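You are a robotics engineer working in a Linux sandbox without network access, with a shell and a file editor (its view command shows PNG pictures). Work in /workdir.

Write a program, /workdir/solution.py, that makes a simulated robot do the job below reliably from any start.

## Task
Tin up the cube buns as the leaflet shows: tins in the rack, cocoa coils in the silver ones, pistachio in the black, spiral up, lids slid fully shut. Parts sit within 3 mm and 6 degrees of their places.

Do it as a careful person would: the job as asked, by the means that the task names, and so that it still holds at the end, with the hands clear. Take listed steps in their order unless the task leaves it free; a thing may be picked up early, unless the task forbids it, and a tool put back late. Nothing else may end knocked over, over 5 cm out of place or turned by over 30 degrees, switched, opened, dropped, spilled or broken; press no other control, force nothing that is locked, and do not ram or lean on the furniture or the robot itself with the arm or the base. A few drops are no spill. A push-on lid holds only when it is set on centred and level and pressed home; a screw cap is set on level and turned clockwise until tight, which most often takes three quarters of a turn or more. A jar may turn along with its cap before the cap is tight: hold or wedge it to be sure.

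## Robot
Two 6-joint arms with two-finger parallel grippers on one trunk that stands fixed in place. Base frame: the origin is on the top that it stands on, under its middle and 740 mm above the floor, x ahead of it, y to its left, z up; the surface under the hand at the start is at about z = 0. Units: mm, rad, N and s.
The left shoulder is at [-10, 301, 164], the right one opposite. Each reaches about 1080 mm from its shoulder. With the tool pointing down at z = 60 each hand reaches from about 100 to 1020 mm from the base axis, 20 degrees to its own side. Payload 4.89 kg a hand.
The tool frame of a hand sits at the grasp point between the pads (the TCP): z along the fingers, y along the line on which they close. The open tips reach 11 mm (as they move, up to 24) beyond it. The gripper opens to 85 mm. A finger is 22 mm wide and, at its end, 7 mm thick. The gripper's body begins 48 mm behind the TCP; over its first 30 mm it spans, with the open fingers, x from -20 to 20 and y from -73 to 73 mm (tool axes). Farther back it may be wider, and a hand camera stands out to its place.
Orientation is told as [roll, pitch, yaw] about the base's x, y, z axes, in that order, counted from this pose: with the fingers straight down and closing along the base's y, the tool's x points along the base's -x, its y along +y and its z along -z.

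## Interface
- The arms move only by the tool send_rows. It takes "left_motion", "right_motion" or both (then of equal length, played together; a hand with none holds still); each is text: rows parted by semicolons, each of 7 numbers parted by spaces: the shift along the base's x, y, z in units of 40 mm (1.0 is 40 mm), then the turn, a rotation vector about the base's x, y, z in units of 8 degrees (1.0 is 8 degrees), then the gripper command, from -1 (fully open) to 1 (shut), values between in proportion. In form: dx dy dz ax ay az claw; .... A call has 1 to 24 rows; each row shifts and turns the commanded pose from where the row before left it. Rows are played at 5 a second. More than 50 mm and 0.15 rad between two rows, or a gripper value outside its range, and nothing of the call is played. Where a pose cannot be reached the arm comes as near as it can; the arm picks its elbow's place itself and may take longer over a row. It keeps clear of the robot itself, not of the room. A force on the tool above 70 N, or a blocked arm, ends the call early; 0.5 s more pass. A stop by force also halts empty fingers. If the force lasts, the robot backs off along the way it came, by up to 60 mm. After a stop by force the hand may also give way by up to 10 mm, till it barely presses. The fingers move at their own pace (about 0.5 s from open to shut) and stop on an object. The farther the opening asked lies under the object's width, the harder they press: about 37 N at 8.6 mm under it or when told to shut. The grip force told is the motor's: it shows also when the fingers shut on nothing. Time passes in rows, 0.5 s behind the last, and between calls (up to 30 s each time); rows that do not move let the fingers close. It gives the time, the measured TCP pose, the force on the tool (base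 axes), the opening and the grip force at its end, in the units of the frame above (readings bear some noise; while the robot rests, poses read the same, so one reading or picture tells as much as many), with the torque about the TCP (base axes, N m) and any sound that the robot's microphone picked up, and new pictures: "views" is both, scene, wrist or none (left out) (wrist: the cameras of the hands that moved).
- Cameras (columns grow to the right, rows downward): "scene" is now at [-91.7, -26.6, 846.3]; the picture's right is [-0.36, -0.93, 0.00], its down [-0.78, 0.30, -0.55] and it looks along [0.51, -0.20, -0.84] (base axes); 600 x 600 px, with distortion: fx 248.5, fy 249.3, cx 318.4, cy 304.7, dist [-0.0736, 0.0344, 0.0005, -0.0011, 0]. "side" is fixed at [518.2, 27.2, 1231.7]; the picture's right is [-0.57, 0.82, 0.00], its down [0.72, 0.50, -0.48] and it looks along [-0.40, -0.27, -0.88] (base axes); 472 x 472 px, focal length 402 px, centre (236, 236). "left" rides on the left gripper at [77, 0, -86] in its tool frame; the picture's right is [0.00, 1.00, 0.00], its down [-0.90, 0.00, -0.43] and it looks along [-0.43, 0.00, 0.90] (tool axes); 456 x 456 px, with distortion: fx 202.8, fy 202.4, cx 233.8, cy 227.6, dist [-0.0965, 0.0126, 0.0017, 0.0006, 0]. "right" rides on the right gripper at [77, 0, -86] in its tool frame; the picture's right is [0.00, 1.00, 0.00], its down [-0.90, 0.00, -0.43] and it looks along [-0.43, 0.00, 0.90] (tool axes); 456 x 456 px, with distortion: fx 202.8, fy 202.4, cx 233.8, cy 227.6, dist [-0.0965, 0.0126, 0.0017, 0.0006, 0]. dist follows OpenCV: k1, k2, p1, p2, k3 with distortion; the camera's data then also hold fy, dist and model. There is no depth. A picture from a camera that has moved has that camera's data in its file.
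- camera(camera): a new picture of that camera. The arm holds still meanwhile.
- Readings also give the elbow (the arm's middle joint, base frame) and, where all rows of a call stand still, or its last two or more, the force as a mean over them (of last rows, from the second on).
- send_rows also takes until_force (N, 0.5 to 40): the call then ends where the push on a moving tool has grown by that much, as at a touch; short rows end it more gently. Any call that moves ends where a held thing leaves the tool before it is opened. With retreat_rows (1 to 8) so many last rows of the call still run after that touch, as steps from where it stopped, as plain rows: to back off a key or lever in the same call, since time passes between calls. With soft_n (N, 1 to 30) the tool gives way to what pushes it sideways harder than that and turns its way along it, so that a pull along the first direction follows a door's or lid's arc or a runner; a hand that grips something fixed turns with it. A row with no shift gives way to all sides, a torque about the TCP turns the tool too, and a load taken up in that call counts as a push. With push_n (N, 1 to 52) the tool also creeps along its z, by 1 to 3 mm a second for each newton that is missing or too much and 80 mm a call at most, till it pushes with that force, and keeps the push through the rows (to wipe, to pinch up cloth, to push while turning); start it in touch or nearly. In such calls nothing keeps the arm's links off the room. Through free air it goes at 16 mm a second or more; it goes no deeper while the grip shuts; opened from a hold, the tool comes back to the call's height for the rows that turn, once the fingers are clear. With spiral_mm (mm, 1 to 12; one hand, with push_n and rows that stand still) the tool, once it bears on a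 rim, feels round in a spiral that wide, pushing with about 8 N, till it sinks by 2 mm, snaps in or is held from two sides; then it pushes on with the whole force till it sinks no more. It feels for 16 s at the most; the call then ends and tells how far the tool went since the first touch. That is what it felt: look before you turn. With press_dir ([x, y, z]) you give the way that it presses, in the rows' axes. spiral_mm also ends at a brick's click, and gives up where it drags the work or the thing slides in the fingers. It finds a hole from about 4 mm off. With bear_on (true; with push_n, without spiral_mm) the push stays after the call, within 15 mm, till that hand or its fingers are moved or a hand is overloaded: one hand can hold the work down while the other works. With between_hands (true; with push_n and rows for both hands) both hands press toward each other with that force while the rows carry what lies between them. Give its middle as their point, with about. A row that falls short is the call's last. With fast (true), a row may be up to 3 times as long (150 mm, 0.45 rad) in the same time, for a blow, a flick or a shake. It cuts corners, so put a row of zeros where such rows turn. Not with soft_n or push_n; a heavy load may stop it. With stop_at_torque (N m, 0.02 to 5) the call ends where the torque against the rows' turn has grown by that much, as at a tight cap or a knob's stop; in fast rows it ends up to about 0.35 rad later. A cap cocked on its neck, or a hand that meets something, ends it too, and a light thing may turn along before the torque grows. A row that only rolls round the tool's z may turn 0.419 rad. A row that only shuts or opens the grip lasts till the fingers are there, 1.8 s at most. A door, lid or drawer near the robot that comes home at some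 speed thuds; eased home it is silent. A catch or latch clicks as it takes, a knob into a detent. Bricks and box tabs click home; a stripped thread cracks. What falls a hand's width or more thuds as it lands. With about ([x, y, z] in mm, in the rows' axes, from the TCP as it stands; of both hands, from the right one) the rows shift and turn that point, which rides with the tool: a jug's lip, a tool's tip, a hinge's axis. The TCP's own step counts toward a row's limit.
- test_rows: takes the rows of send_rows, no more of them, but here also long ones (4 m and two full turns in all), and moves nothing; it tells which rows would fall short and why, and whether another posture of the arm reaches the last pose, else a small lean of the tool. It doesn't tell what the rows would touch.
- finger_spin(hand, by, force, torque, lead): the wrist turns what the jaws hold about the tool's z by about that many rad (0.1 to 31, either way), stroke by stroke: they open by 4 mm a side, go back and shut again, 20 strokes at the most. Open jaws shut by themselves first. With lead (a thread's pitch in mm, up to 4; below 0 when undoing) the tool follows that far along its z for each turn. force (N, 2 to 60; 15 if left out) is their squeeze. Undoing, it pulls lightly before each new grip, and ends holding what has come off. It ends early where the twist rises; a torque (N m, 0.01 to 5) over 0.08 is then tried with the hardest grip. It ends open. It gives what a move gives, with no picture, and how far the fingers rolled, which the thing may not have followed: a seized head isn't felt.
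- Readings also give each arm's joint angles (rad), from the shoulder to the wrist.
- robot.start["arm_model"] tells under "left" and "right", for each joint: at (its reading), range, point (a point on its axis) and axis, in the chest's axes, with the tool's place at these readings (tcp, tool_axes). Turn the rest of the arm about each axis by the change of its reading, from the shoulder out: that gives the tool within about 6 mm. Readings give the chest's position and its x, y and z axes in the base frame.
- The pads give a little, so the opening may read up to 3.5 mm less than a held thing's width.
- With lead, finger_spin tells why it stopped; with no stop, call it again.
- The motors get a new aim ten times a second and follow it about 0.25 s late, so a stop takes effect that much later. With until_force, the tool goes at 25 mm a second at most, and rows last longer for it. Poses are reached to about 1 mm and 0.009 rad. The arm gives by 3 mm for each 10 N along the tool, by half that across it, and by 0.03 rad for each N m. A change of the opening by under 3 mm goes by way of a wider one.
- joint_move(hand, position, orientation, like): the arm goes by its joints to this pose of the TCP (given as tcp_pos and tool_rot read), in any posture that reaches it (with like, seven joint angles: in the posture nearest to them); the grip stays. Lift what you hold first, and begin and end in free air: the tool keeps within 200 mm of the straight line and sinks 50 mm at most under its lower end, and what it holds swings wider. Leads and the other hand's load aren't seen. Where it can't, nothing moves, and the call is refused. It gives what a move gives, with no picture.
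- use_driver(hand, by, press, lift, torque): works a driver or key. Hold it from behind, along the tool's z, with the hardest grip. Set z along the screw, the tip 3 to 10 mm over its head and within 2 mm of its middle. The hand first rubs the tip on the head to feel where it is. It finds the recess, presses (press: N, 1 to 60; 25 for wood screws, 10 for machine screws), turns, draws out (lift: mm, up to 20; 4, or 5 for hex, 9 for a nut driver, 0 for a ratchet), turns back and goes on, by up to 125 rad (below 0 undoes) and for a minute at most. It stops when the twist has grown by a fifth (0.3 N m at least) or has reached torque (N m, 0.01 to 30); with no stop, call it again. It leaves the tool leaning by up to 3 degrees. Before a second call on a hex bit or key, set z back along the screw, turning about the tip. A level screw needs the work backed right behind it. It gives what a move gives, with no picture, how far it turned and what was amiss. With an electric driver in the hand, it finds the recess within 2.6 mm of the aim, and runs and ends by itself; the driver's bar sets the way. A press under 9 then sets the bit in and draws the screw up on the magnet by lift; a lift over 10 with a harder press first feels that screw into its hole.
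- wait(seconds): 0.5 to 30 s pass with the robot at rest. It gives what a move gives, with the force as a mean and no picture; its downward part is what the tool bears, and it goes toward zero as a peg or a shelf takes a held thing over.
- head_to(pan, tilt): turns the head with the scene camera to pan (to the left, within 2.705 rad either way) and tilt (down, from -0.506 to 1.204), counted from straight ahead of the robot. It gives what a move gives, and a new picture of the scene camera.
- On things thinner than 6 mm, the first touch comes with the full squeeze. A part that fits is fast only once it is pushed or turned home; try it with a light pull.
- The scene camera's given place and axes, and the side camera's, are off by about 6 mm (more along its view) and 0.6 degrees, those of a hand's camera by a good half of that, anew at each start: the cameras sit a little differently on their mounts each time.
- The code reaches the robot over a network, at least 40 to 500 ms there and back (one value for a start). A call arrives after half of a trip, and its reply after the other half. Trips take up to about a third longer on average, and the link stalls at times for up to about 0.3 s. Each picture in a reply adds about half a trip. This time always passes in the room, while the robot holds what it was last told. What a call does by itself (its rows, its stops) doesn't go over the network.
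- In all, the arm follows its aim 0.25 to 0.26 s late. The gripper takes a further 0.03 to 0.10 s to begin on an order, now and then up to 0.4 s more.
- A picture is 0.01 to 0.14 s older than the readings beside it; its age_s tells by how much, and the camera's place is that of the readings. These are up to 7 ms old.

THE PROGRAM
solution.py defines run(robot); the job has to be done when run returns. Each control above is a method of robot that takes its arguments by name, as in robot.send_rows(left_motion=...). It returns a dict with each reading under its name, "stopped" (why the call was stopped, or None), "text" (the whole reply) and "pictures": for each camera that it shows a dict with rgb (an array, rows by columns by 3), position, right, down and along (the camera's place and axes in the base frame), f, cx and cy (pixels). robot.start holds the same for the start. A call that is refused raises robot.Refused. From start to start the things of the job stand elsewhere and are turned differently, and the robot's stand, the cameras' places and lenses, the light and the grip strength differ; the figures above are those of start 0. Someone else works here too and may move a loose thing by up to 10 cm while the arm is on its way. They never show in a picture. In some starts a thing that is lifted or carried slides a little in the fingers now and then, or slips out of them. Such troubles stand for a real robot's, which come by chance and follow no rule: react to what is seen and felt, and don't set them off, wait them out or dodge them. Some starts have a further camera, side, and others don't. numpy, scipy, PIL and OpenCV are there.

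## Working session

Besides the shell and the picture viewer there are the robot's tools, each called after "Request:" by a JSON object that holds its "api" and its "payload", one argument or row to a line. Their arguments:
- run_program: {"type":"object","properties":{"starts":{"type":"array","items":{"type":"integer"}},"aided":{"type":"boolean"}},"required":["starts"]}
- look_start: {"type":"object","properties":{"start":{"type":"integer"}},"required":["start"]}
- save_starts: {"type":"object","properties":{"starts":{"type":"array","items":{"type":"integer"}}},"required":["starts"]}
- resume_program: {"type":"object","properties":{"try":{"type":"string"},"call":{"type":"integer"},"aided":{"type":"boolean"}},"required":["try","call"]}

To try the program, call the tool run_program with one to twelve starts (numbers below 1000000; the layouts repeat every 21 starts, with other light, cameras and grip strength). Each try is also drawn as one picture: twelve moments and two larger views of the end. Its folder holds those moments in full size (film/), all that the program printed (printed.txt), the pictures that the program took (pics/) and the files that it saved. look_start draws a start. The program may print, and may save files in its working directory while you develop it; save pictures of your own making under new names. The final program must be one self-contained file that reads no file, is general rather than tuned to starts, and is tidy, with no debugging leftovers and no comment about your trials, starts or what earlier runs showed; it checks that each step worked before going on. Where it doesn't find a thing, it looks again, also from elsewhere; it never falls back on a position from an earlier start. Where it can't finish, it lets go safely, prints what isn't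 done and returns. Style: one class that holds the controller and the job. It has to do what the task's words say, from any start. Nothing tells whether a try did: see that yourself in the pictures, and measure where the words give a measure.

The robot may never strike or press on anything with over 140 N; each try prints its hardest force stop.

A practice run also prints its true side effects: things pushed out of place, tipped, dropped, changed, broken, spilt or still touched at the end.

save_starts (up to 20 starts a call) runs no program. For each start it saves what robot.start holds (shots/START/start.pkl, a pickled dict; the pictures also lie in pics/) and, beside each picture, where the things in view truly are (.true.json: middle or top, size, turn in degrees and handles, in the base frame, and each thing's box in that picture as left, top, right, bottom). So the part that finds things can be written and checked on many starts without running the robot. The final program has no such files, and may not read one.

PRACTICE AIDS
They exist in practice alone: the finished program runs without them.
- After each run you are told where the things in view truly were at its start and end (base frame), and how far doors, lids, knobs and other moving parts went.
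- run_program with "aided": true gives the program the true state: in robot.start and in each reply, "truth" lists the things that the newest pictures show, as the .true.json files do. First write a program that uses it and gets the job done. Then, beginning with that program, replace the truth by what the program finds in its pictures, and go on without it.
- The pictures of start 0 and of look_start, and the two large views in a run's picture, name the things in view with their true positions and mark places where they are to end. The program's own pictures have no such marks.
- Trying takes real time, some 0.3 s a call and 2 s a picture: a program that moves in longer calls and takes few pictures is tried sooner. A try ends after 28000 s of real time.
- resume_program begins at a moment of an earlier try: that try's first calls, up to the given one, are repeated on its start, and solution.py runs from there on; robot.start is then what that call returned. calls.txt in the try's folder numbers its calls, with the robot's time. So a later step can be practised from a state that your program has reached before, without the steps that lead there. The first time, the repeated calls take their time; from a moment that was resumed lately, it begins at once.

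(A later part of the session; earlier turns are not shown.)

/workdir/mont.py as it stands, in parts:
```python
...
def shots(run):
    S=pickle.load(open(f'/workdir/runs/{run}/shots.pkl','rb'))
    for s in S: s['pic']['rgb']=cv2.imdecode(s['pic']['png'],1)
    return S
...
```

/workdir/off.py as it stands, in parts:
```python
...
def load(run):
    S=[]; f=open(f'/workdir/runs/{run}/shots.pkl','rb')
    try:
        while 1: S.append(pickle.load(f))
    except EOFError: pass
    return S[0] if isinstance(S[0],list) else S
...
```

```bash
cd /workdir; for s in 173 175; do echo == $s; cut -c1-260 runs/037_start$s/exp.txt | sed 's/  */ /g' | head -70; done
```

```text
== 173
lid1 up0 lean0 0 A OK z0.8 [ 0.1 -0.1 0.6]F[0.4 0.8 0.1]M[ 1. -0. -3.] | [ 0. 44.5 1.2]F[ 0.7 -0.5 0.2]M[ 0. 0. -1.]
lid1 up0 lean0 0 B OK z1.2 [ 0.8 -0.2 1. ]F[ 0.2 -0. 0.1]M[ 3. -4. 0.] | [ 0.9 44.3 1.4]F[ 0.2 -0.6 2.4]M[ 2. 1. -2.]
lid1 up0 lean0 0 C OK z1.6 [ 0. -0.4 1.3]F[-0.4 -0.3 0.5]M[-0. -6. -2.] | [ 0.3 44.3 1.2]F[-0. -0.7 0.1]M[ 2. -4. 0.]
lid1 up0 lean0 r+ A JAM z2.5 [0.7 0.9 2.3]F[-0.2 0.1 0.3]M[ 7. -2. -1.] | [ 0. 12.7 2.8]F[-0.5 -0.1 -0.1]M[ 2. -6. -1.]
lid1 up0 lean0 r+ B JAM z2.6 [-0.1 0.4 2.3]F[ 0.4 -0.6 0.2]M[ 4. -3. -1.] | [-0.7 17.8 2.8]F[ 0.7 0.3 -0.5]M[-0. 2. 2.] | [-0.9 31.4 3.4]F[-0. 0.4 0.1]M[-1. -0. 1.] | [-0.9 31.4 3.4]F[-0. 0.4 0.1]M[-1. -0. 1.]
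lid2 up7 lean0 0 A OK z0.8 [-0.9 1. 0.6]F[-0.2 -0.1 0.4]M[ 4. -4. 0.] | [-0.3 43.6 2.1]F[ 0.3 -0.7 4. ]M[-6. -6. 2.]
lid2 up7 lean0 0 B OK z1.9 [0.6 0. 1.7]F[ 0.3 -0.3 -0.2]M[ 1. 4. -5.] | [ 0.4 44.3 3. ]F[ 0.3 -1.3 3.3]M[-4. -0. 2.]
lid2 up7 lean0 0 C OK z1.7 [-0.3 0.3 1.5]F[-0.2 0.7 0.2]M[-0. 4. 1.] | [-0.1 43.6 3. ]F[-0. -1.2 3.8]M[-2. -3. 0.]
lid2 up7 lean0 r+ A JAM z3.4 [-0.1 -0.2 3.1]F[0.1 0.5 1.3]M[11. -6. 0.] | [-0.7 10.4 4.3]F[-0.8 0.6 1.6]M[ 8. -1. 3.]
lid2 up7 lean0 r+ B JAM z3.3 [0.6 0.4 3. ]F[-0.2 -0. 1. ]M[ 3. -6. 2.] | [0.6 7.9 3.2]F[-1.1 -1.8 2.7]M[ 6. -5. 3.] | [-0.5 12.6 3.6]F[-0.2 -0.5 0.4]M[ 5. -1. 4.] | [-0.5 12.6 3.6]F[-0.2 -0.5 0.4]M[ 5. -1. 4.]
lid2 up7 lean0 r+ C OK z2.3 [-0.2 0.3 1.8]F[-0.4 0.1 0.5]M[ 3. 2. -2.] | [-1.1 10.4 2.2]F[-0.5 -0.4 1.6]M[ 8. -6. 2.] | [ 0.7 43.1 3.2]F[-0.4 -1.4 4.8]M[ -2. -11. -6.]
lid2 up7 lean0 r- A JAM z0.2 [ 0.1 -1. -0.1]F[0.9 0.6 2.2]M[12. 7. 1.] | [-0.3 10.1 1.4]F[-0.1 0.9 2.6]M[14. 8. 2.]
lid2 up7 lean0 r- B JAM z2.6 [-0.3 0. 2.4]F[-0. 0.5 0. ]M[7. 6. 2.] | [ 0.2 10.8 2.9]F[0.2 0.1 2.1]M[ 7. 7. -2.] | [-0.2 12.4 3.2]F[-0.6 0.2 0. ]M[ 4. 1. -3.] | [-0.2 12.4 3.2]F[-0.6 0.2 0. ]M[ 4. 1. -3.]
lid2 up7 lean0 r- C JAM z2.8 [-0. -0.9 1.7]F[-0.4 -0.5 1.8]M[ 6. 0. -1.] | [ 0.3 11.4 2.4]F[-0.2 0.3 1. ]M[ 3. 5. -4.] | [ 0.5 13.5 2.3]F[ 1. -0.8 0.1]M[ 1. 0. -1.] | [-0.5 16. 1.9]F[ 1. -0.1 1.6]M[4. 6. 1.] | [ 0.2 18.6 2.6]F[-1. -0.5 0.5]M
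lid2 up7 lean0 x+ A OK z1.4 [0.5 0.1 1.3]F[-0.1 -0.4 0.5]M[ 1. -3. 0.] | [-0.6 43.9 3.2]F[0.8 0.5 1.1]M[ 1. -6. 4.]
lid2 up7 lean0 x+ B OK z2.3 [-0.4 -0. 1.9]F[-0.2 0.4 1.1]M[ 2. -3. 0.] | [-1. 44.6 3.7]F[0.3 1.1 0.9]M[ 1. -1. -1.]
lid2 up7 lean0 x+ C OK z2.9 [-1.2 0.1 1.7]F[-0.7 -1. 1.1]M[ 5. -3. -4.] | [-0.7 40.3 3.5]F[-1.9 0.6 2.3]M[1. 8. 0.] | [-0.5 41. 3.3]F[-1. -0.5 1.7]M[-1. -1. 1.] | [-0.4 43.3 3.2]F[-0.6 -0.6 3.3]M[-2. -6. 1.]
lid2 up7 lean0 x- A OK z1.7 [-0.7 -0. 1.6]F[-0.3 0.7 0.7]M[-0. 1. -1.] | [-0.4 43.4 3.2]F[-0.3 -0.7 2.8]M[ 0. -5. 2.]
lid2 up7 lean0 x- B OK z1.8 [0.2 0.8 1.5]F[ 0.9 -0.3 0.1]M[ 2. -2. 1.] | [-0.1 43.1 2.4]F[-1.5 -1.1 4.1]M[-2. -6. 0.]
lid2 up7 lean0 x- C OK z3.1 [-1. -0.2 1.8]F[-0.7 0.2 1.4]M[ 2. -1. -1.] | [-0. 41.8 2.8]F[-1.6 -0.9 3.8]M[ 1. -1. -2.] | [ 0.4 43. 3.1]F[-0.4 -1.2 4.1]M[-0. 12. 1.]
lid3 up4 lean0 0 A JAM z1.4 [0.4 1.6 1.3]F[0.5 0.6 0.3]M[1. 5. 0.] | [ 0.3 41.4 2. ]F[-1.2 -0.2 0.1]M[ 2. -0. -1.]
lid3 up4 lean0 0 B OK z1.9 [-0. 1.3 1.8]F[1. 0.4 0.3]M[ 2. 4. -1.] | [-0.3 43.9 2.7]F[-2. -1. 3.8]M[-3. 5. 5.]
lid3 up4 lean0 0 C OK z3.0 [ 0.1 -0.8 2.2]F[0.9 1. 0.3]M[ 5. 2. -1.] | [-0.1 31.9 2.9]F[-0.8 0.5 0.7]M[8. 2. 4.] | [ 0.1 41.3 3. ]F[-0.2 -0.3 1.2]M[0. 4. 2.] | [-0.1 42.2 2.5]F[-0.6 -1. 3.6]M[ 1. -2. -4.]
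lid3 up4 lean0 r+ A JAM z2.4 [-0.6 0.7 2.2]F[ 0.2 -0.6 1.3]M[ 3. -2. -4.] | [-1. 13.8 3.2]F[-0. -0.6 0.7]M[ 9. -3. 0.]
lid3 up4 lean0 r+ B JAM z2.7 [0.8 0.1 2.5]F[0.5 0.8 0.5]M[ 2. -0. -1.] | [-0.1 11.1 3.2]F[0.6 0.1 0.5]M[ 5. -3. -1.] | [-0.9 13.3 3.6]F[-0.1 -0.2 -0.6]M[ 3. 2. -1.] | [-0.9 13.3 3.6]F[-0.1 -0.2 -0.6]M[ 3. 2. -1.]
lid3 up4 lean0 r+ C JAM z3.3 [-0.1 0.5 2.5]F[-1. 0.6 0.6]M[ 3. -0. 0.] | [-1. 12.1 3.1]F[-1.3 0.3 0.8]M[ 8. -1. 2.] | [ 0.3 15.7 3.7]F[ 0.1 0.1 -0.1]M[-0. -2. 2.] | [ 0.3 17.3 2.8]F[-0.1 -0.2 0.7]M[ 7. -2. 1.] | [-0.1 18.3 2.8]F[-0.4 0. 0.
lid3 up4 lean0 r- A JAM z3.1 [-0.2 0.4 2.8]F[0.6 0.2 0.4]M[ 4. 2. -2.] | [-0.2 11.9 3.3]F[-0. -0.1 1.3]M[5. 8. 0.]
lid3 up4 lean0 r- B JAM z2.8 [ 0.4 -0. 2.5]F[-0. -0.2 1. ]M[3. 5. 2.] | [ 0.5 10.7 3.1]F[-0.8 -0.1 0.7]M[-1. 6. 1.] | [-0.3 19.9 3.4]F[-0.3 0.1 0.5]M[ 5. 3. -2.] | [-0.3 19.9 3.4]F[-0.3 0.1 0.5]M[ 5. 3. -2.]
lid4 up5 lean15 0 A JAM z-0.3 [ 0.9 0.8 -0.4]F[-0.3 -0.4 0.4]M[ 2. 2. -4.] | [-0.8 40.9 1.1]F[-0.1 -0.5 2.5]M[ 4. -4. -2.]
lid4 up5 lean15 0 B OK z-1.1 [-0.2 -0.4 -1.5]F[-1. 0.3 0.8]M[4. 1. 2.] | [-1. 44.4 0.5]F[ 0.9 -1.8 4.2]M[-7. 2. -1.]
lid4 up5 lean15 0 C OK z0.8 [-0.2 0.4 -1.2]F[ 0.9 -0.1 0.7]M[ 4. -3. 0.] | [ 0.1 40.2 0.6]F[-0.2 1.2 3.4]M[ 4. 1. -2.] | [-0.2 40. 0.4]F[0. 0.1 3.1]M[ 3. 4. -2.] | [-0.3 43.1 0.3]F[ 0.9 -0.8 4.1]M[-4. -7. -2.]
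lid4 up5 lean15 r+ A OK z0.2 [-0.4 -0.5 -0.2]F[0. 0.3 1.1]M[ 5. -2. 0.] | [ 0.3 43.7 1.5]F[ 0.8 -1.9 4.2]M[ -5. -20. -5.]
lid4 up5 lean15 r+ B OK z0.8 [-1.1 0.5 0.5]F[0.2 0.4 1.4]M[ 4. -3. 3.] | [ 0.2 43.2 1.9]F[-0.4 -1.2 3.6]M[ -5. -10. -2.]
lid4 up5 lean15 r+ C OK z0.3 [-0.9 -0. -0.7]F[-0. -0.3 0.7]M[3. 1. 3.] | [ 0.5 41.6 1.3]F[-1. 0.8 3.2]M[7. 9. 2.] | [ 0.2 42.1 1.1]F[-0.3 -2.7 9.9]M[-7. -0. -4.]
lid4 up5 lean15 r- A JAM z1.0 [-0.8 -0.6 0.7]F[-0.2 0.2 1.1]M[6. 7. 2.] | [-0.3 11.6 1.6]F[-0.6 0.5 0.5]M[2. 2. 2.]
lid4 up5 lean15 r- B JAM z0.2 [ 0.3 -0.1 -0. ]F[-0.5 -1. 1.5]M[1. 4. 3.] | [ 0.7 12.2 0.6]F[-0.5 -0.5 0.8]M[ 2. 4. -2.] | [ 0.2 17.9 1.5]F[-0.5 -0.3 0. ]M[2. 5. 3.] | [ 0.2 17.9 1.5]F[-0.5 -0.3 0. ]M[2. 5. 3.]
lid4 up5 lean15 r- C JAM z1.4 [ 0.5 -0. 0.5]F[-0.2 0. -0.4]M[2. 7. 2.] | [ 0.3 12.9 0.5]F[-0.5 -0.2 0.7]M[6. 7. 3.] | [-0.1 14.7 1.1]F[ 0.4 -0.5 1.5]M[4. 5. 4.] | [-0. 17.4 1.2]F[ 0.7 -0.1 0.7]M[ 4. 2. -4.] | [-0.7 19. 1.1]F[0.9 0.7 0.1]M[-1. 0.
lid4 up5 lean15 x+ A OK z-1.8 [-0.4 1.1 -1.8]F[-0.7 0.6 0.3]M[ 7. 2. -2.] | [-0.1 42. -0.3]F[ 0.2 -1.9 3.6]M[ 1. 15. 4.]
lid4 up5 lean15 x+ B OK z-0.8 [-0.1 1.1 -1. ]F[-0.5 -0.2 1.1]M[ 2. -0. -1.] | [-0.9 43.9 0.3]F[ 0.3 -0.3 3.4]M[-0. -3. 0.]
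lid4 up5 lean15 x+ C OK z-0.4 [-1.5 0.1 -1.4]F[-0.5 0.5 0.9]M[ 4. -1. 1.] | [-0.6 34.8 0.1]F[-2.7 -1.4 3.3]M[2. 7. 7.] | [ 0.4 42.8 0. ]F[-3.5 -2. 3.7]M[-4. 18. 8.]
lid4 up5 lean15 x- A OK z-1.5 [-0.2 0.2 -1.6]F[-0. -0.1 1.4]M[ 6. -3. 1.] | [ 0.9 44.1 0.1]F[-1.2 -0.7 4.1]M[-0. -8. -6.]
lid4 up5 lean15 x- B OK z-1.0 [-0.6 0.2 -1.2]F[0. 0.1 1.1]M[ 4. -1. 0.] | [-0.1 44. 0.1]F[ 0.7 -2.5 3.4]M[ 1. -8. -5.]
lid4 up5 lean15 x- C OK z-1.1 [-0.6 -0.2 -1.5]F[ 0.5 -0.5 0.6]M[ 6. 3. -1.] | [-0.4 44. -0.5]F[ 0.3 -1.2 2.5]M[-3. 5. 1.]
lid5 up0 lean45 0 A OK z0.6 [-0.6 0.7 0.4]F[-0.8 0.6 1.2]M[ 2. -0. 3.] | [ 0.9 43.9 0.8]F[-1.6 0.1 -0.2]M[-2. 5. 2.]
lid5 up0 lean45 0 B OK z1.7 [-0.6 -0.7 1.5]F[-0.1 -0.3 1. ]M[ 6. -2. -1.] | [-0.3 44.3 1.8]F[0.5 0.9 0.7]M[-0. -2. 0.]
lid5 up0 lean45 0 C OK z1.7 [0.5 0.6 1.4]F[-0. -0.1 0.3]M[ 7. -0. 0.] | [-0.5 43. 1.8]F[-0.7 -0.8 0.2]M[-2. 1. -2.]
lid5 up0 lean45 r+ A JAM z1.7 [-1.5 0.7 1.5]F[-0.1 0.1 0.9]M[ 6. -4. 2.] | [-0.7 13.2 2.1]F[-0.3 -0.9 -0.4]M[0. 1. 3.]
lid5 up0 lean45 r+ B JAM z1.8 [-0.5 -0.2 1.6]F[-0.4 0.1 0.7]M[ 8. -2. -2.] | [-0.4 12.6 2.3]F[ 0.6 -0.3 -1.2]M[-2. -5. -1.] | [-0.2 15.1 2.4]F[-0.7 0.3 -0.9]M[1. 5. 3.] | [-0.2 15.1 2.4]F[-0.7 0.3 -0.9]M[1. 5. 3.]
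lid5 up0 lean45 r+ C JAM z2.3 [ 0.7 -0.1 1.5]F[-0. -0.1 0.5]M[ 1. -0. 0.] | [ 0.4 12.5 1.3]F[ 0.3 -0. 0. ]M[ 1. -4. -3.] | [-0.3 15.5 1.6]F[ 0.2 -0.5 0.4]M[-1. 0. -1.] | [-0.4 17. 1.2]F[-0. -0.3 1.9]M[ 5. -6. 0.] | [-0.8 18.9 1.8]F[-0.5 -1.7 0
lid5 up0 lean45 r- A JAM z2.4 [-0.1 0.4 2. ]F[-0.5 -0.3 1.3]M[2. 0. 0.] | [-0.7 12.5 2.6]F[-0.5 -0.2 0.3]M[-2. 3. -2.]
lid5 up0 lean45 r- B JAM z3.4 [-0.3 0.3 3.3]F[-1. -0. 0.4]M[4. 3. 3.] | [-0.2 12.2 3.7]F[0.1 0.6 0.5]M[ 4. 1. -1.] | [ 0.1 13.7 4. ]F[ 0.3 -1.1 0.9]M[-0. 3. 1.] | [ 0.1 13.7 4. ]F[ 0.3 -1.1 0.9]M[-0. 3. 1.]
lid5 up0 lean45 r- C JAM z3.5 [-0.4 -0.6 3.2]F[ 0.4 -0.5 2.2]M[5. 6. 0.] | [-0. 12.3 3.9]F[-1.4 -0.2 -0.8]M[5. 2. 0.] | [ 0.4 13. 3.8]F[ 0.2 -1.8 0.7]M[ 2. 0. -4.] | [-0.1 14. 3.6]F[-1.1 0.2 -0.7]M[ 1. 0. -2.] | [-0.1 15.1 3.5]F[ 1.3 -1.9 0.9]M[ 
lid5 up0 lean45 x+ A OK z2.3 [-0.3 0.3 2. ]F[-0.9 -0.7 0.8]M[4. 2. 2.] | [-0.2 42.7 2.4]F[-0.2 -0.2 0.4]M[6. 2. 1.]
lid5 up0 lean45 x+ B OK z2.5 [-0.4 -0.3 2.1]F[-0.3 -0.5 1.2]M[-1. -1. 4.] | [-0.8 44.2 2.4]F[-2.1 -1.2 0.8]M[-4. 4. 5.]
lid5 up0 lean45 x+ C OK z2.4 [-0.1 0. 2.3]F[ 0.8 -0.4 -0.4]M[2. 1. 1.] | [-0.9 42.3 2.9]F[-2.1 0.4 -0.6]M[3. 9. 5.] | [-0.2 42.6 2.5]F[-4.7 -1.4 2.5]M[-2. 15. 7.]
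lid5 up0 lean45 x- A OK z2.1 [0.4 0.9 1.8]F[ 0.5 -0.3 0.8]M[3. 0. 0.] | [ 1.1 43.9 2.5]F[-0.6 -0. 0.8]M[ 1. -1. 0.]
lid5 up0 lean45 x- B OK z2.4 [-0.7 -0.4 2.1]F[-0.4 0.3 0. ]M[ 4. -4. -1.] | [-0.7 44.2 2.3]F[ 0.2 -0.9 1.2]M[ 0. -1. -3.]
lid5 up0 lean45 x- C OK z2.9 [-1.3 -0. 2.4]F[-0.9 -0.3 -0.6]M[ 0. -4. 1.] | [ 0. 30.3 2.9]F[0.8 0.3 0.5]M[ 5. -3. -4.] | [ 0.3 43.9 2.6]F[ 0.7 -0.4 -0.5]M[-1. -2. 1.]
lid6 up7 lean30 0 A OK z-1.7 [ 0.4 -0.7 -1.9]F[-0.1 0.7 0.5]M[ 1. -3. -3.] | [ 0.7 44.7 -0.3]F[-0.8 -0.7 4.1]M[-6. -9. -2.]
lid6 up7 lean30 0 B OK z-0.4 [-0.3 0.3 -0.8]F[0.7 0.1 0. ]M[ 7. -3. 1.] | [-0.8 44.1 1.1]F[-0. -1.8 3.8]M[-4. 1. 1.]
lid6 up7 lean30 0 C OK z0.2 [ 0.9 0.3 -0.9]F[ 0.2 -0.1 0.5]M[ 5. -4. -3.] | [ 0.1 29.5 0.7]F[ 0.1 -0.5 3. ]M[ 6. -1. -1.] | [-1.6 43.2 1.2]F[ 0.1 -2.7 6.8]M[-1. -0. -4.]
lid6 up7 lean30 r+ A JAM z-0.2 [ 0.1 -1.2 -0.4]F[-0.1 -0.3 0.2]M[ 5. -9. 0.] | [-1.2 12.6 1.3]F[ 0.3 -0.7 1.5]M[ 1. -2. 5.]
lid6 up7 lean30 r+ B OK z0.1 [ 0.3 -0.2 -0.2]F[-1.4 -0.1 0.8]M[ 5. -2. 3.] | [-0. 43.8 1.7]F[-1.1 -0.9 3.1]M[ -4. -13. -6.]
lid6 up7 lean30 r+ C OK z1.3 [ 1.2 -0.2 -0.6]F[-0.5 -1.1 0.9]M[ 4. -4. 0.] | [-0.2 36.3 1.1]F[-1.9 -0.8 2.7]M[ 1. -2. 3.] | [ 0.4 37.6 1.2]F[-0. 0.4 4.6]M[3. 5. 3.] | [-0.5 43.5 1.2]F[ 0.5 -1.5 2.9]M[-3. -0. -1.]
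lid6 up7 lean30 r- A JAM z1.7 [-0.5 0.7 1.4]F[-0.3 0.1 1.3]M[3. 3. 3.] | [ 0.9 10.8 2.1]F[0.6 0.1 1. ]M[ 2. 5. -4.]
lid6 up7 lean30 r- B JAM z1.0 [0.5 0.1 0.8]F[0.3 0.2 1. ]M[3. 1. 5.] | [ 0.8 18.2 1.8]F[-0.6 0.2 1. ]M[2. 1. 0.] | [ 1. 22.3 2.2]F[0.2 0.3 0. ]M[1. 2. 1.] | [ 1. 22.3 2.2]F[0.2 0.3 0. ]M[1. 2. 1.]
lid7 up4 lean30 0 A OK z-1.7 [-1.1 -0.8 -2. ]F[-0.7 -0.9 1. ]M[ 5. -2. 1.] | [ 0.4 44.2 -1.2]F[0.8 0.2 0.3]M[-1. -1. 0.]
lid7 up4 lean30 0 B OK z-0.9 [ 0.5 -0.2 -1.2]F[-0.6 0.7 0.7]M[3. 1. 1.] | [ 0.1 43.5 -0.5]F[-0.2 -0.5 4.6]M[0. 4. 3.]
lid7 up4 lean30 0 C OK z-1.0 [-0. 0.4 -1.2]F[0.3 0.6 0.9]M[ 3. -1. -2.] | [-0.5 44.4 -0.2]F[-0. -0.5 0.8]M[-3. -1. -3.]
lid7 up4 lean30 r+ A JAM z-0.3 [ 0.7 0.6 -0.5]F[ 0.2 -0.6 0.7]M[ 2. -2. -2.] | [-0.3 13.6 0.2]F[-0.4 -1.2 -0.3]M[ 5. -6. -3.]
== 175
lid1 up0 lean0 0 A OK z2.3 [-0.3 0.2 1.9]F[0.1 0.9 0.6]M[ 4. 3. -1.] | [ 1.2 44. 2.8]F[ 2.9 -0.9 0.8]M[-1. -9. -8.]
lid1 up0 lean0 0 B OK z1.6 [-0.3 -0.2 1.5]F[-0.3 -0.3 1.4]M[ 2. -2. -2.] | [ 1.5 44.6 2.5]F[ 1.4 -1.3 2.2]M[-1. -2. -6.]
lid1 up0 lean0 0 C OK z2.4 [ 0.5 -0.1 2.1]F[1. 0.3 1.7]M[ 1. 3. -3.] | [ 0.5 44.6 2.4]F[ 2.8 -0.8 0.7]M[ 3. -9. -8.]
lid1 up0 lean0 r+ A JAM z3.8 [-0.7 0.1 3.4]F[-0.8 0.3 0. ]M[ 6. -3. 2.] | [ 0.3 13.9 3.4]F[ 0.6 0.1 -0.8]M[-3. 1. -3.]
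lid1 up0 lean0 r+ B OK z2.4 [0.2 0.6 2.3]F[ 0.4 -0.1 1.3]M[ 4. -3. -1.] | [-0. 42.1 3. ]F[-0.8 -4.4 1.7]M[-3. -1. 3.]
lid2 up7 lean0 0 A OK z0.9 [0. 0.8 0.5]F[ 0.9 -0.1 0.2]M[1. 1. 3.] | [ 0.7 42.5 1.6]F[ 3.9 -2.2 2.8]M[ -8. -26. -11.]
lid2 up7 lean0 0 B OK z3.4 [-0.5 0.2 3. ]F[-0.3 -0.6 0.4]M[ 3. -4. 3.] | [ 1.3 44.3 3.6]F[ 0.6 -0.9 2.4]M[-3. 4. -2.]
lid2 up7 lean0 0 C OK z-0.2 [ 0.5 -0.1 -0.4]F[ 0.8 -0.2 1.1]M[ 6. 2. -1.] | [ 0.3 43.5 0.6]F[ 1. -1.6 2.7]M[-1. 10. 4.]
lid2 up7 lean0 r+ A JAM z2.1 [ 0.1 -0.4 1.8]F[ 0.2 -0.1 0.8]M[ 6. -1. -3.] | [-0.6 39. 2.8]F[-1. -0.5 0.6]M[8. 1. 1.]
lid3 up4 lean0 0 A OK z2.5 [0. 0. 2.2]F[ 0.3 -0.5 0.2]M[ 0. -1. 1.] | [-0.1 44.1 2.4]F[ 0. -0.1 -0.8]M[ 0. -1. 0.]
lid3 up4 lean0 0 B OK z2.2 [0.2 0.1 1.9]F[-0.1 0.2 0.6]M[0. 0. 2.] | [-0.1 44. 2.2]F[-0.1 0.8 1. ]M[ 1. -4. -1.]
lid3 up4 lean0 0 C OK z1.5 [-0.3 0.1 1.5]F[0.2 0.7 0.9]M[3. 7. 1.] | [ 0.4 43.8 1.5]F[-0.8 -0.5 3.3]M[ 2. -1. -2.]
lid3 up4 lean0 r+ A JAM z3.5 [-0.1 0.4 3.2]F[-0.4 -0.6 -0.2]M[ 0. -1. -3.] | [ 0.2 13.9 3.7]F[-0.2 0.2 0. ]M[-6. -2. 0.]
lid3 up4 lean0 r+ B JAM z3.4 [ 0.1 -0.3 3.3]F[-0.3 -0. 0.4]M[ 5. -3. 1.] | [ 0. 15.3 3.7]F[-0.4 -1. 0.6]M[ 6. -0. 1.] | [-0.1 31. 4. ]F[-0.5 0.5 -0.6]M[-2. -4. 2.] | [-0.1 31. 4. ]F[-0.5 0.5 -0.6]M[-2. -4. 2.]
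lid4 up5 lean0 0 A OK z1.3 [-0.3 -0.5 0.9]F[ 0. -1.1 0.5]M[ 2. -2. -1.] | [ 0.3 43.8 1.6]F[ 0.5 -0.6 -0.2]M[ 1. -3. -3.]
lid4 up5 lean0 0 B OK z1.2 [-0.7 0.1 1.1]F[-0.1 0.5 1. ]M[ 3. -2. 0.] | [ 0.2 44. 1.8]F[-0.2 -0.5 4. ]M[-3. -1. -2.]
lid4 up5 lean0 0 C OK z1.7 [-0.6 -0.1 1.3]F[0.5 0.4 1.3]M[5. 3. 1.] | [-0.7 44.1 2. ]F[ 0.2 -1.2 2.7]M[-2. -0. -4.]
lid4 up5 lean0 r+ A JAM z3.0 [-0. 0.1 2.6]F[-0.8 -0.3 1.2]M[ 1. -4. 6.] | [-0.1 17.5 3.3]F[-0.8 0.4 -0.4]M[ 1. -2. 7.]
lid4 up5 lean0 r+ B JAM z1.8 [0.2 0.4 1.9]F[-0.2 -0.6 1.3]M[ 3. -5. 0.] | [-0.3 12.9 2.6]F[-0.2 -0.1 1. ]M[ 1. -3. 2.] | [-0.3 17.5 2.8]F[-0.3 -0.4 0.5]M[-5. -2. -1.] | [-0.3 17.5 2.8]F[-0.3 -0.4 0.5]M[-5. -2. -1.]
lid4 up5 lean0 r+ C JAM z2.7 [ 0.4 -0.1 1.9]F[ 1.3 -0.2 0.8]M[ 7. -4. 5.] | [-0.3 13.6 2.9]F[0.1 0.3 0.2]M[ 4. -2. 2.] | [ 0.3 14.9 2.7]F[-0.4 -0.2 -0.1]M[ 0. -2. -3.] | [ 0.1 19.5 2.6]F[-0.4 0.9 1.7]M[ 4. -7. -3.] | [ 0.2 22.9 2.5]F[-1.1 0.9 0.3]M
lid5 up0 lean15 0 A OK z0.5 [-0.3 -0.4 0.2]F[-0.2 -0.3 0.8]M[ 4. -4. 2.] | [-0.4 44.6 0.7]F[-0.2 0.6 0.4]M[ 3. 2. -2.]
lid5 up0 lean15 0 B OK z1.4 [-0.8 -0.1 1.1]F[-0.2 -1. 1.2]M[ 7. 2. -1.] | [-0.7 44.9 1.6]F[ 1.8 -0.2 -0.5]M[ 0. -2. -2.]
lid5 up0 lean15 0 C OK z0.1 [0.2 0. 0. ]F[-0.8 -0.1 0.5]M[ 5. 4. -2.] | [ 0.2 44.4 0.4]F[ 1.6 -1. 2.9]M[ 1. 6. -1.]
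lid5 up0 lean15 r+ A OK z3.2 [-0.6 0.4 2.7]F[-1. -0.1 -0.6]M[-2. -3. 0.] | [-0.8 42.8 4.3]F[ 1.1 -4.4 2.1]M[-5. -7. -2.]
lid6 up7 lean15 0 A OK z-2.0 [-0.5 0.2 -2.2]F[ 0.6 -0.7 1.3]M[ 3. -1. -1.] | [-0.4 43.5 -0. ]F[ 0.1 -2. 5.9]M[-4. 3. 2.]
lid6 up7 lean15 0 B OK z0.4 [-0. 0.5 -0. ]F[ 0.4 -0.5 0.6]M[ 1. 5. -1.] | [ 0. 43.7 1.3]F[-0.2 0.6 1. ]M[1. 1. 0.]
lid6 up7 lean15 0 C OK z0.4 [ 0.1 -0.3 -0.3]F[ 0.5 -0.2 0.1]M[ 1. 0. -3.] | [-0.2 28.4 0.3]F[ 2.6 -0.5 2.3]M[10. -3. -4.] | [-0.6 42.6 0.8]F[-0.1 -0.4 3.4]M[2. 1. 1.]
lid6 up7 lean15 r+ A JAM z1.9 [-0.2 -0. 1.4]F[ 0. -1.1 0.1]M[ 2. -3. 2.] | [ 0.1 13.7 3.1]F[ 0.2 0. -0.5]M[-1. -3. -1.]
lid6 up7 lean15 r+ B JAM z0.8 [-0.1 -0.1 0.4]F[-0.5 0.8 0. ]M[-0. 2. 1.] | [ 0.4 14.5 1. ]F[ 0.1 0.4 -0.4]M[0. 0. 0.] | [ 0.2 18.7 1.3]F[-0.3 -0.2 -0.1]M[-2. -0. 6.] | [ 0.2 18.7 1.3]F[-0.3 -0.2 -0.1]M[-2. -0. 6.]
lid6 up7 lean15 r+ C JAM z1.2 [-0.3 0.1 -0.1]F[-0.1 -0.1 1.4]M[ 4. -5. -2.] | [ 0.6 12.7 0.6]F[-1.1 0.2 1.6]M[ 6. -3. -2.] | [-0.3 16.9 0.4]F[-0.1 -0. 2. ]M[10. -7. 3.] | [ 0.2 19.5 0.9]F[-1. 0.3 0.2]M[ 2. -6. 3.] | [-0. 22.2 1.1]F[ 0.2 -0.8 -0
lid7 up4 lean15 0 A OK z-0.5 [ 0.1 0. -0.8]F[ 0.4 -0.4 0.9]M[2. 4. 2.] | [ 0.4 43.7 0.2]F[ 0.4 -0.7 0.4]M[-1. -2. 2.]
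lid7 up4 lean15 0 B OK z0.5 [-0.3 0.1 0.3]F[0.4 0.8 0.3]M[0. 3. 2.] | [ 0.8 43.4 1.1]F[-0.1 -1. 2.7]M[-3. -2. -3.]
lid7 up4 lean15 0 C OK z0.5 [-0.2 -0.2 0.2]F[-0.1 -0.2 -0.1]M[-3. 0. -5.] | [ 0.2 44.5 0.4]F[-0. -1. 2.4]M[-4. 9. -2.]
lid7 up4 lean15 r+ A JAM z0.8 [ 0. -0.6 0.5]F[1.4 0.1 1.1]M[ 2. -4. 0.] | [ 0.4 13.3 1.5]F[0.5 0.6 0.7]M[ 5. -3. -4.]
lid7 up4 lean15 r+ B JAM z1.4 [0.1 0.6 1.2]F[-0.3 -0.9 -0.4]M[ 2. -3. 1.] | [ 0. 13.7 1.8]F[0.6 0.2 0.6]M[ 1. 0. -1.] | [ 0.5 17.2 2.2]F[ 0.1 0. -0.4]M[-2. -4. 1.] | [ 0.5 17.2 2.2]F[ 0.1 0. -0.4]M[-2. -4. 1.]
lid7 up4 lean15 r+ C JAM z1.9 [ 0.1 -0.1 1.4]F[-0.1 -0.4 0.3]M[-1. -3. -2.] | [-0.1 13.3 1.6]F[-1.8 -1.2 0.9]M[ 6. -4. -2.] | [ 0.2 18.4 1.8]F[-0.7 -1.4 0.3]M[-1. -1. -1.] | [-0. 19.8 2.2]F[-0.4 0. -0.5]M[0. 0. 3.] | [ 0.5 22.5 2.1]F[0.2 0. 0.5]M[-
lid7 up4 lean15 r- A JAM z1.2 [-0.3 0.1 1. ]F[-0.5 -1. 0.8]M[2. 6. 2.] | [ 0.4 14.3 2.1]F[-0.7 -0.2 -1.1]M[ 1. 3. -1.]
lid7 up4 lean15 r- B JAM z1.2 [-0.8 0.1 1. ]F[ 0.1 -0.4 1.3]M[4. 1. 3.] | [ 0.6 13.3 1.8]F[ 0.6 -0. -0.5]M[0. 3. 0.] | [ 0.5 17.8 2.7]F[-0.7 0.3 -0.6]M[-1. -1. -1.] | [ 0.5 17.8 2.7]F[-0.7 0.3 -0.6]M[-1. -1. -1.]
lid7 up4 lean15 r- C JAM z1.4 [-0.1 0.1 0.5]F[ 0.2 -0.6 1.5]M[4. 3. 3.] | [-0.1 13.9 1.1]F[-1.1 -0.6 0.6]M[ 9. 6. -1.] | [ 0.3 16.8 1.3]F[-0.5 -0.2 1. ]M[7. 1. 1.] | [-0.1 18.3 1.1]F[ 0.6 -0.8 0. ]M[ 4. 2. -2.] | [-0.5 20.6 1.1]F[-0.4 -0.2 1.1]M[1
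lid7 up4 lean15 x+ A OK z-0.1 [ 0.3 -0.6 -0.4]F[ 0.2 -0.8 1. ]M[ 5. -0. -2.] | [ 0. 44.2 0.6]F[ 0.1 -0.3 0.2]M[-3. -2. -2.]
lid7 up4 lean15 x+ B OK z-0.0 [ 0.1 -0.2 -0.3]F[0.1 0.7 0.2]M[ 3. -1. -1.] | [-0. 43.4 0.4]F[ 0.4 -0.5 3.2]M[ 0. -7. 1.]
lid7 up4 lean15 x+ C OK z-0.3 [ 0.6 -0.4 -0.5]F[-0.1 0.2 -0.1]M[ 0. -1. 4.] | [ 0.4 44.5 0.6]F[ 0.9 -1.1 3.1]M[-4. -0. 3.]
lid7 up4 lean15 x- A OK z0.5 [-0.5 -0.1 0.2]F[-0.2 -0.4 -0.1]M[ 1. -1. 4.] | [ 0.7 43.7 0.9]F[2.1 0. 0.6]M[-3. -8. -5.]
lid7 up4 lean15 x- B OK z0.1 [ 0.1 -0.5 -0.3]F[-0.5 -0.5 0.7]M[6. 2. 4.] | [ 0.4 43.1 0.5]F[1.7 0. 1.2]M[ 2. -2. -4.]
lid7 up4 lean15 x- C OK z-0.6 [-0.6 -0. -0.7]F[-0.1 -0.4 0.5]M[ 3. 4. -4.] | [ 0.7 44.4 0.3]F[-0.8 -1.2 2.6]M[-1. -3. -1.]
lid8 up5 lean15 0 A OK z1.0 [-0.3 -0.1 0.7]F[ 0. 0.9 -0.2]M[-1. -0. -1.] | [ 0.2 44.3 1.4]F[-0.1 0.1 -0.3]M[-2. -4. 2.]
lid8 up5 lean15 0 B OK z0.7 [-0.6 -0.3 0.4]F[-0.1 -0.1 0.2]M[ 4. -1. 0.] | [-0.3 44. 1.1]F[ 0.1 -1.6 3.4]M[-4. -2. 0.]
lid8 up5 lean15 0 C OK z1.3 [-0.2 -0.6 1.1]F[-0.2 -0.1 0. ]M[ 0. -4. -2.] | [-0.7 43.8 1.7]F[-0.1 -0.4 0.4]M[0. 3. 1.]
lid8 up5 lean15 r+ A JAM z1.7 [-0.4 -0.1 1.4]F[-0.8 0.1 0.6]M[ 4. 2. -1.] | [-0.3 11.5 2.6]F[ 0.1 -0.3 1.4]M[ 5. -5. 0.]
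lid8 up5 lean15 r+ B JAM z1.8 [ 0. -0.4 1.5]F[-0.2 -0.2 0.9]M[ 2. -4. 0.] | [-0.4 11.7 2.3]F[ 0.7 -0.7 1.2]M[-3. -6. -7.] | [-0.1 12.2 2.8]F[-0.2 -1.7 1.2]M[-0. 1. 3.] | [-0.1 12.2 2.8]F[-0.2 -1.7 1.2]M[-0. 1. 3.]
lid8 up5 lean15 r+ C JAM z2.4 [0.7 0.3 1.4]F[-0.3 -0.5 1.3]M[ 2. -4. 1.] | [-0.4 11.7 1.5]F[-0.6 -1.3 2.4]M[ 7. -6. 2.] | [ 0.4 12.2 2. ]F[-0. -0.6 0.9]M[1. 1. 2.] | [ 0. 12.5 2.3]F[ 0.5 -1.5 -0.4]M[-2. -5. 0.] | [ 0.3 12.7 2.4]F[ 0.2 -1.7 0.6]M[-
lid8 up5 lean15 r- A JAM z1.9 [-0.5 -0.1 1.7]F[0.6 0.7 1. ]M[-1. 2. 1.] | [ 0.1 12.5 2.4]F[1. 0. 0.6]M[-2. 4. -6.]
lid8 up5 lean15 r- B JAM z1.6 [-0.2 -0.3 1.4]F[ 0.1 -0.1 0.6]M[ 7. -1. 3.] | [ 0.4 12.5 2.4]F[ 0.9 -1.4 0.2]M[-0. -2. -4.] | [ 0.5 12.8 2.7]F[-1. -1.7 -0.3]M[-1. 1. -2.] | [ 0.5 12.8 2.7]F[-1. -1.7 -0.3]M[-1. 1. -2.]
lid8 up5 lean15 r- C JAM z2.2 [-0.4 0.1 1.4]F[ 0.3 -0.1 -0.4]M[ 3. 1. -4.] | [ 0.1 12.5 2.1]F[ 1.1 -0.2 0.8]M[-2. -1. -2.] | [-0.1 13.1 1.7]F[ 0.2 -1.4 0.6]M[ 3. 4. -1.] | [ 0.1 12.9 1.9]F[ 0.1 -1.6 0.6]M[ 0. 2. -3.] | [-0.2 13.1 2.3]F[ 0.7 -1.1 0
lid8 up5 lean15 x+ A OK z0.5 [-0.3 0.6 0.4]F[0.6 0.4 0.1]M[-2. 3. 2.] | [-0.5 43.4 0.9]F[ 0.9 -0. -0.2]M[-0. 1. 2.]
lid8 up5 lean15 x+ B OK z0.5 [-0. 0.2 0.4]F[ 0.3 -0.9 0.4]M[ 3. -2. -4.] | [-0.6 43.3 1.2]F[-0.1 -0.7 2.6]M[-0. -5. 0.]
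lid8 up5 lean15 x+ C OK z1.2 [ 0. -0.1 0.9]F[-0. -0.9 0.3]M[ 2. 3. -1.] | [-0.1 43.7 1.5]F[ 0. -1.7 3.6]M[-2. 8. 1.]
lid8 up5 lean15 x- A OK z1.2 [0. 0. 0.9]F[0.2 0.1 1. ]M[4. 0. 0.] | [ 0.7 43.5 1.7]F[ 1.9 -0.6 0.8]M[ -5. -12. -4.]
lid8 up5 lean15 x- B OK z0.7 [-0.9 0.1 0.4]F[0.1 0.1 0.4]M[3. 2. 2.] | [ 1.1 42.6 1.5]F[ 0.4 -0.3 1.2]M[ 2. -3. -4.] | [ 1. 43.3 1.6]F[ 0.2 -0.7 -0.2]M[-3. -6. 0.]
lid8 up5 lean15 x- C OK z1.8 [-0.4 0.4 0.6]F[-0.5 0.5 0.5]M[3. 2. 2.] | [ 0.9 36.9 1.4]F[2.3 1.1 1.3]M[ 5. -13. -9.] | [ 0.1 36.2 1.1]F[ 1.6 -0.4 2.7]M[ 6. -0. -6.] | [-0.3 43.8 1.5]F[ 2.5 -1.3 1. ]M[-3. -8. -8.]
lid9 up0 lean15 0 A OK z1.0 [ 0.1 -0.2 0.8]F[-0.4 0.1 1.1]M[ 7. 1. -3.] | [ 0.2 43.9 1.3]F[ 0.3 -0. -1.3]M[ 0. -1. 1.]
lid9 up0 lean15 0 B OK z1.1 [-0. -0.1 0.9]F[-0.3 -0.2 0.4]M[ 0. 0. -1.] | [-0.1 43.8 1.4]F[ 1.5 -0. 0.2]M[ 1. -6. -6.]
lid9 up0 lean15 0 C OK z1.0 [ 0.2 -0.1 0.7]F[ 0.1 -0.4 0.1]M[ 3. 1. -3.] | [ 0.2 41.1 1.3]F[-0. -0.2 0.1]M[ 0. -1. -1.] | [ 0.1 43.8 0.9]F[ 0.5 -0.8 3. ]M[-3. -2. -4.]
lid9 up0 lean15 r+ A JAM z2.3 [-0.6 0.1 2. ]F[ 0.1 -0.6 -0.1]M[ 4. -3. -1.] | [ 0.5 13.7 2.2]F[ 0.9 -0.4 -0.6]M[ 2. -2. -4.]
lid9 up0 lean15 r+ B JAM z2.4 [0. 0.8 2.1]F[0.4 0.3 0.1]M[-2. -1. -3.] | [-0.2 13.3 2.7]F[-0. -1.5 1.3]M[-3. -5. 2.] | [-0.2 13.8 3.2]F[-0.2 -0.8 0.5]M[-1. 4. 7.] | [-0.2 13.8 3.2]F[-0.2 -0.8 0.5]M[-1. 4. 7.]
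lid9 up0 lean15 r+ C JAM z2.6 [0. 1. 1.7]F[-0.4 0.1 -0.1]M[ 3. -4. 2.] | [ 0.1 13.6 2.4]F[-0.4 -1.8 1. ]M[-6. -3. 3.] | [ 0.1 13.6 2.1]F[ 0.2 -1.6 2. ]M[2. 1. 5.] | [-0. 13.8 2. ]F[-1. -0.4 0.3]M[ 1. -3. 3.] | [-0.1 14. 2.8]F[ 0.2 0.3 -0.6]M[-
lid9 up0 lean15 r- A JAM z1.8 [-0.4 -0.3 1.7]F[ 1.8 -0.5 0.5]M[ 4. 2. -2.] | [ 1. 14.5 2.2]F[ 0.4 -0.8 0.4]M[-3. 1. -5.]
lid9 up0 lean15 r- B JAM z1.6 [-1. 0.6 1.5]F[0. 0. 1.5]M[0. 3. 3.] | [ 0.8 13.4 2. ]F[0.2 0.4 0.3]M[-1. 2. -2.] | [ 0.9 15. 2.1]F[ 1.9 -0. 0.7]M[-1. 2. -4.] | [ 0.9 15. 2.1]F[ 1.9 -0. 0.7]M[-1. 2. -4.]
lid9 up0 lean15 r- C JAM z2.8 [-0.8 0.2 1.7]F[ 0.7 -0.1 1.1]M[8. 6. 0.] | [ 1. 13.1 2.4]F[-0. 0.4 0.5]M[ 1. 3. -4.] | [ 0.6 12.8 2.1]F[ 0.7 -2.4 1.4]M[-2. 2. -7.] | [ 0.2 13.1 2.3]F[ 1.2 -0.2 1.1]M[ 0. 2. -4.] | [ 0.3 13.7 2.4]F[ 0.9 -0.9 0.8]
lid9 up0 lean15 x+ A OK z0.5 [-0.1 -0.3 0.2]F[-0.6 -0.2 0.2]M[2. 3. 3.] | [-0.2 43.8 0.9]F[ 0.2 -0.4 0.4]M[-4. -3. -2.]
```

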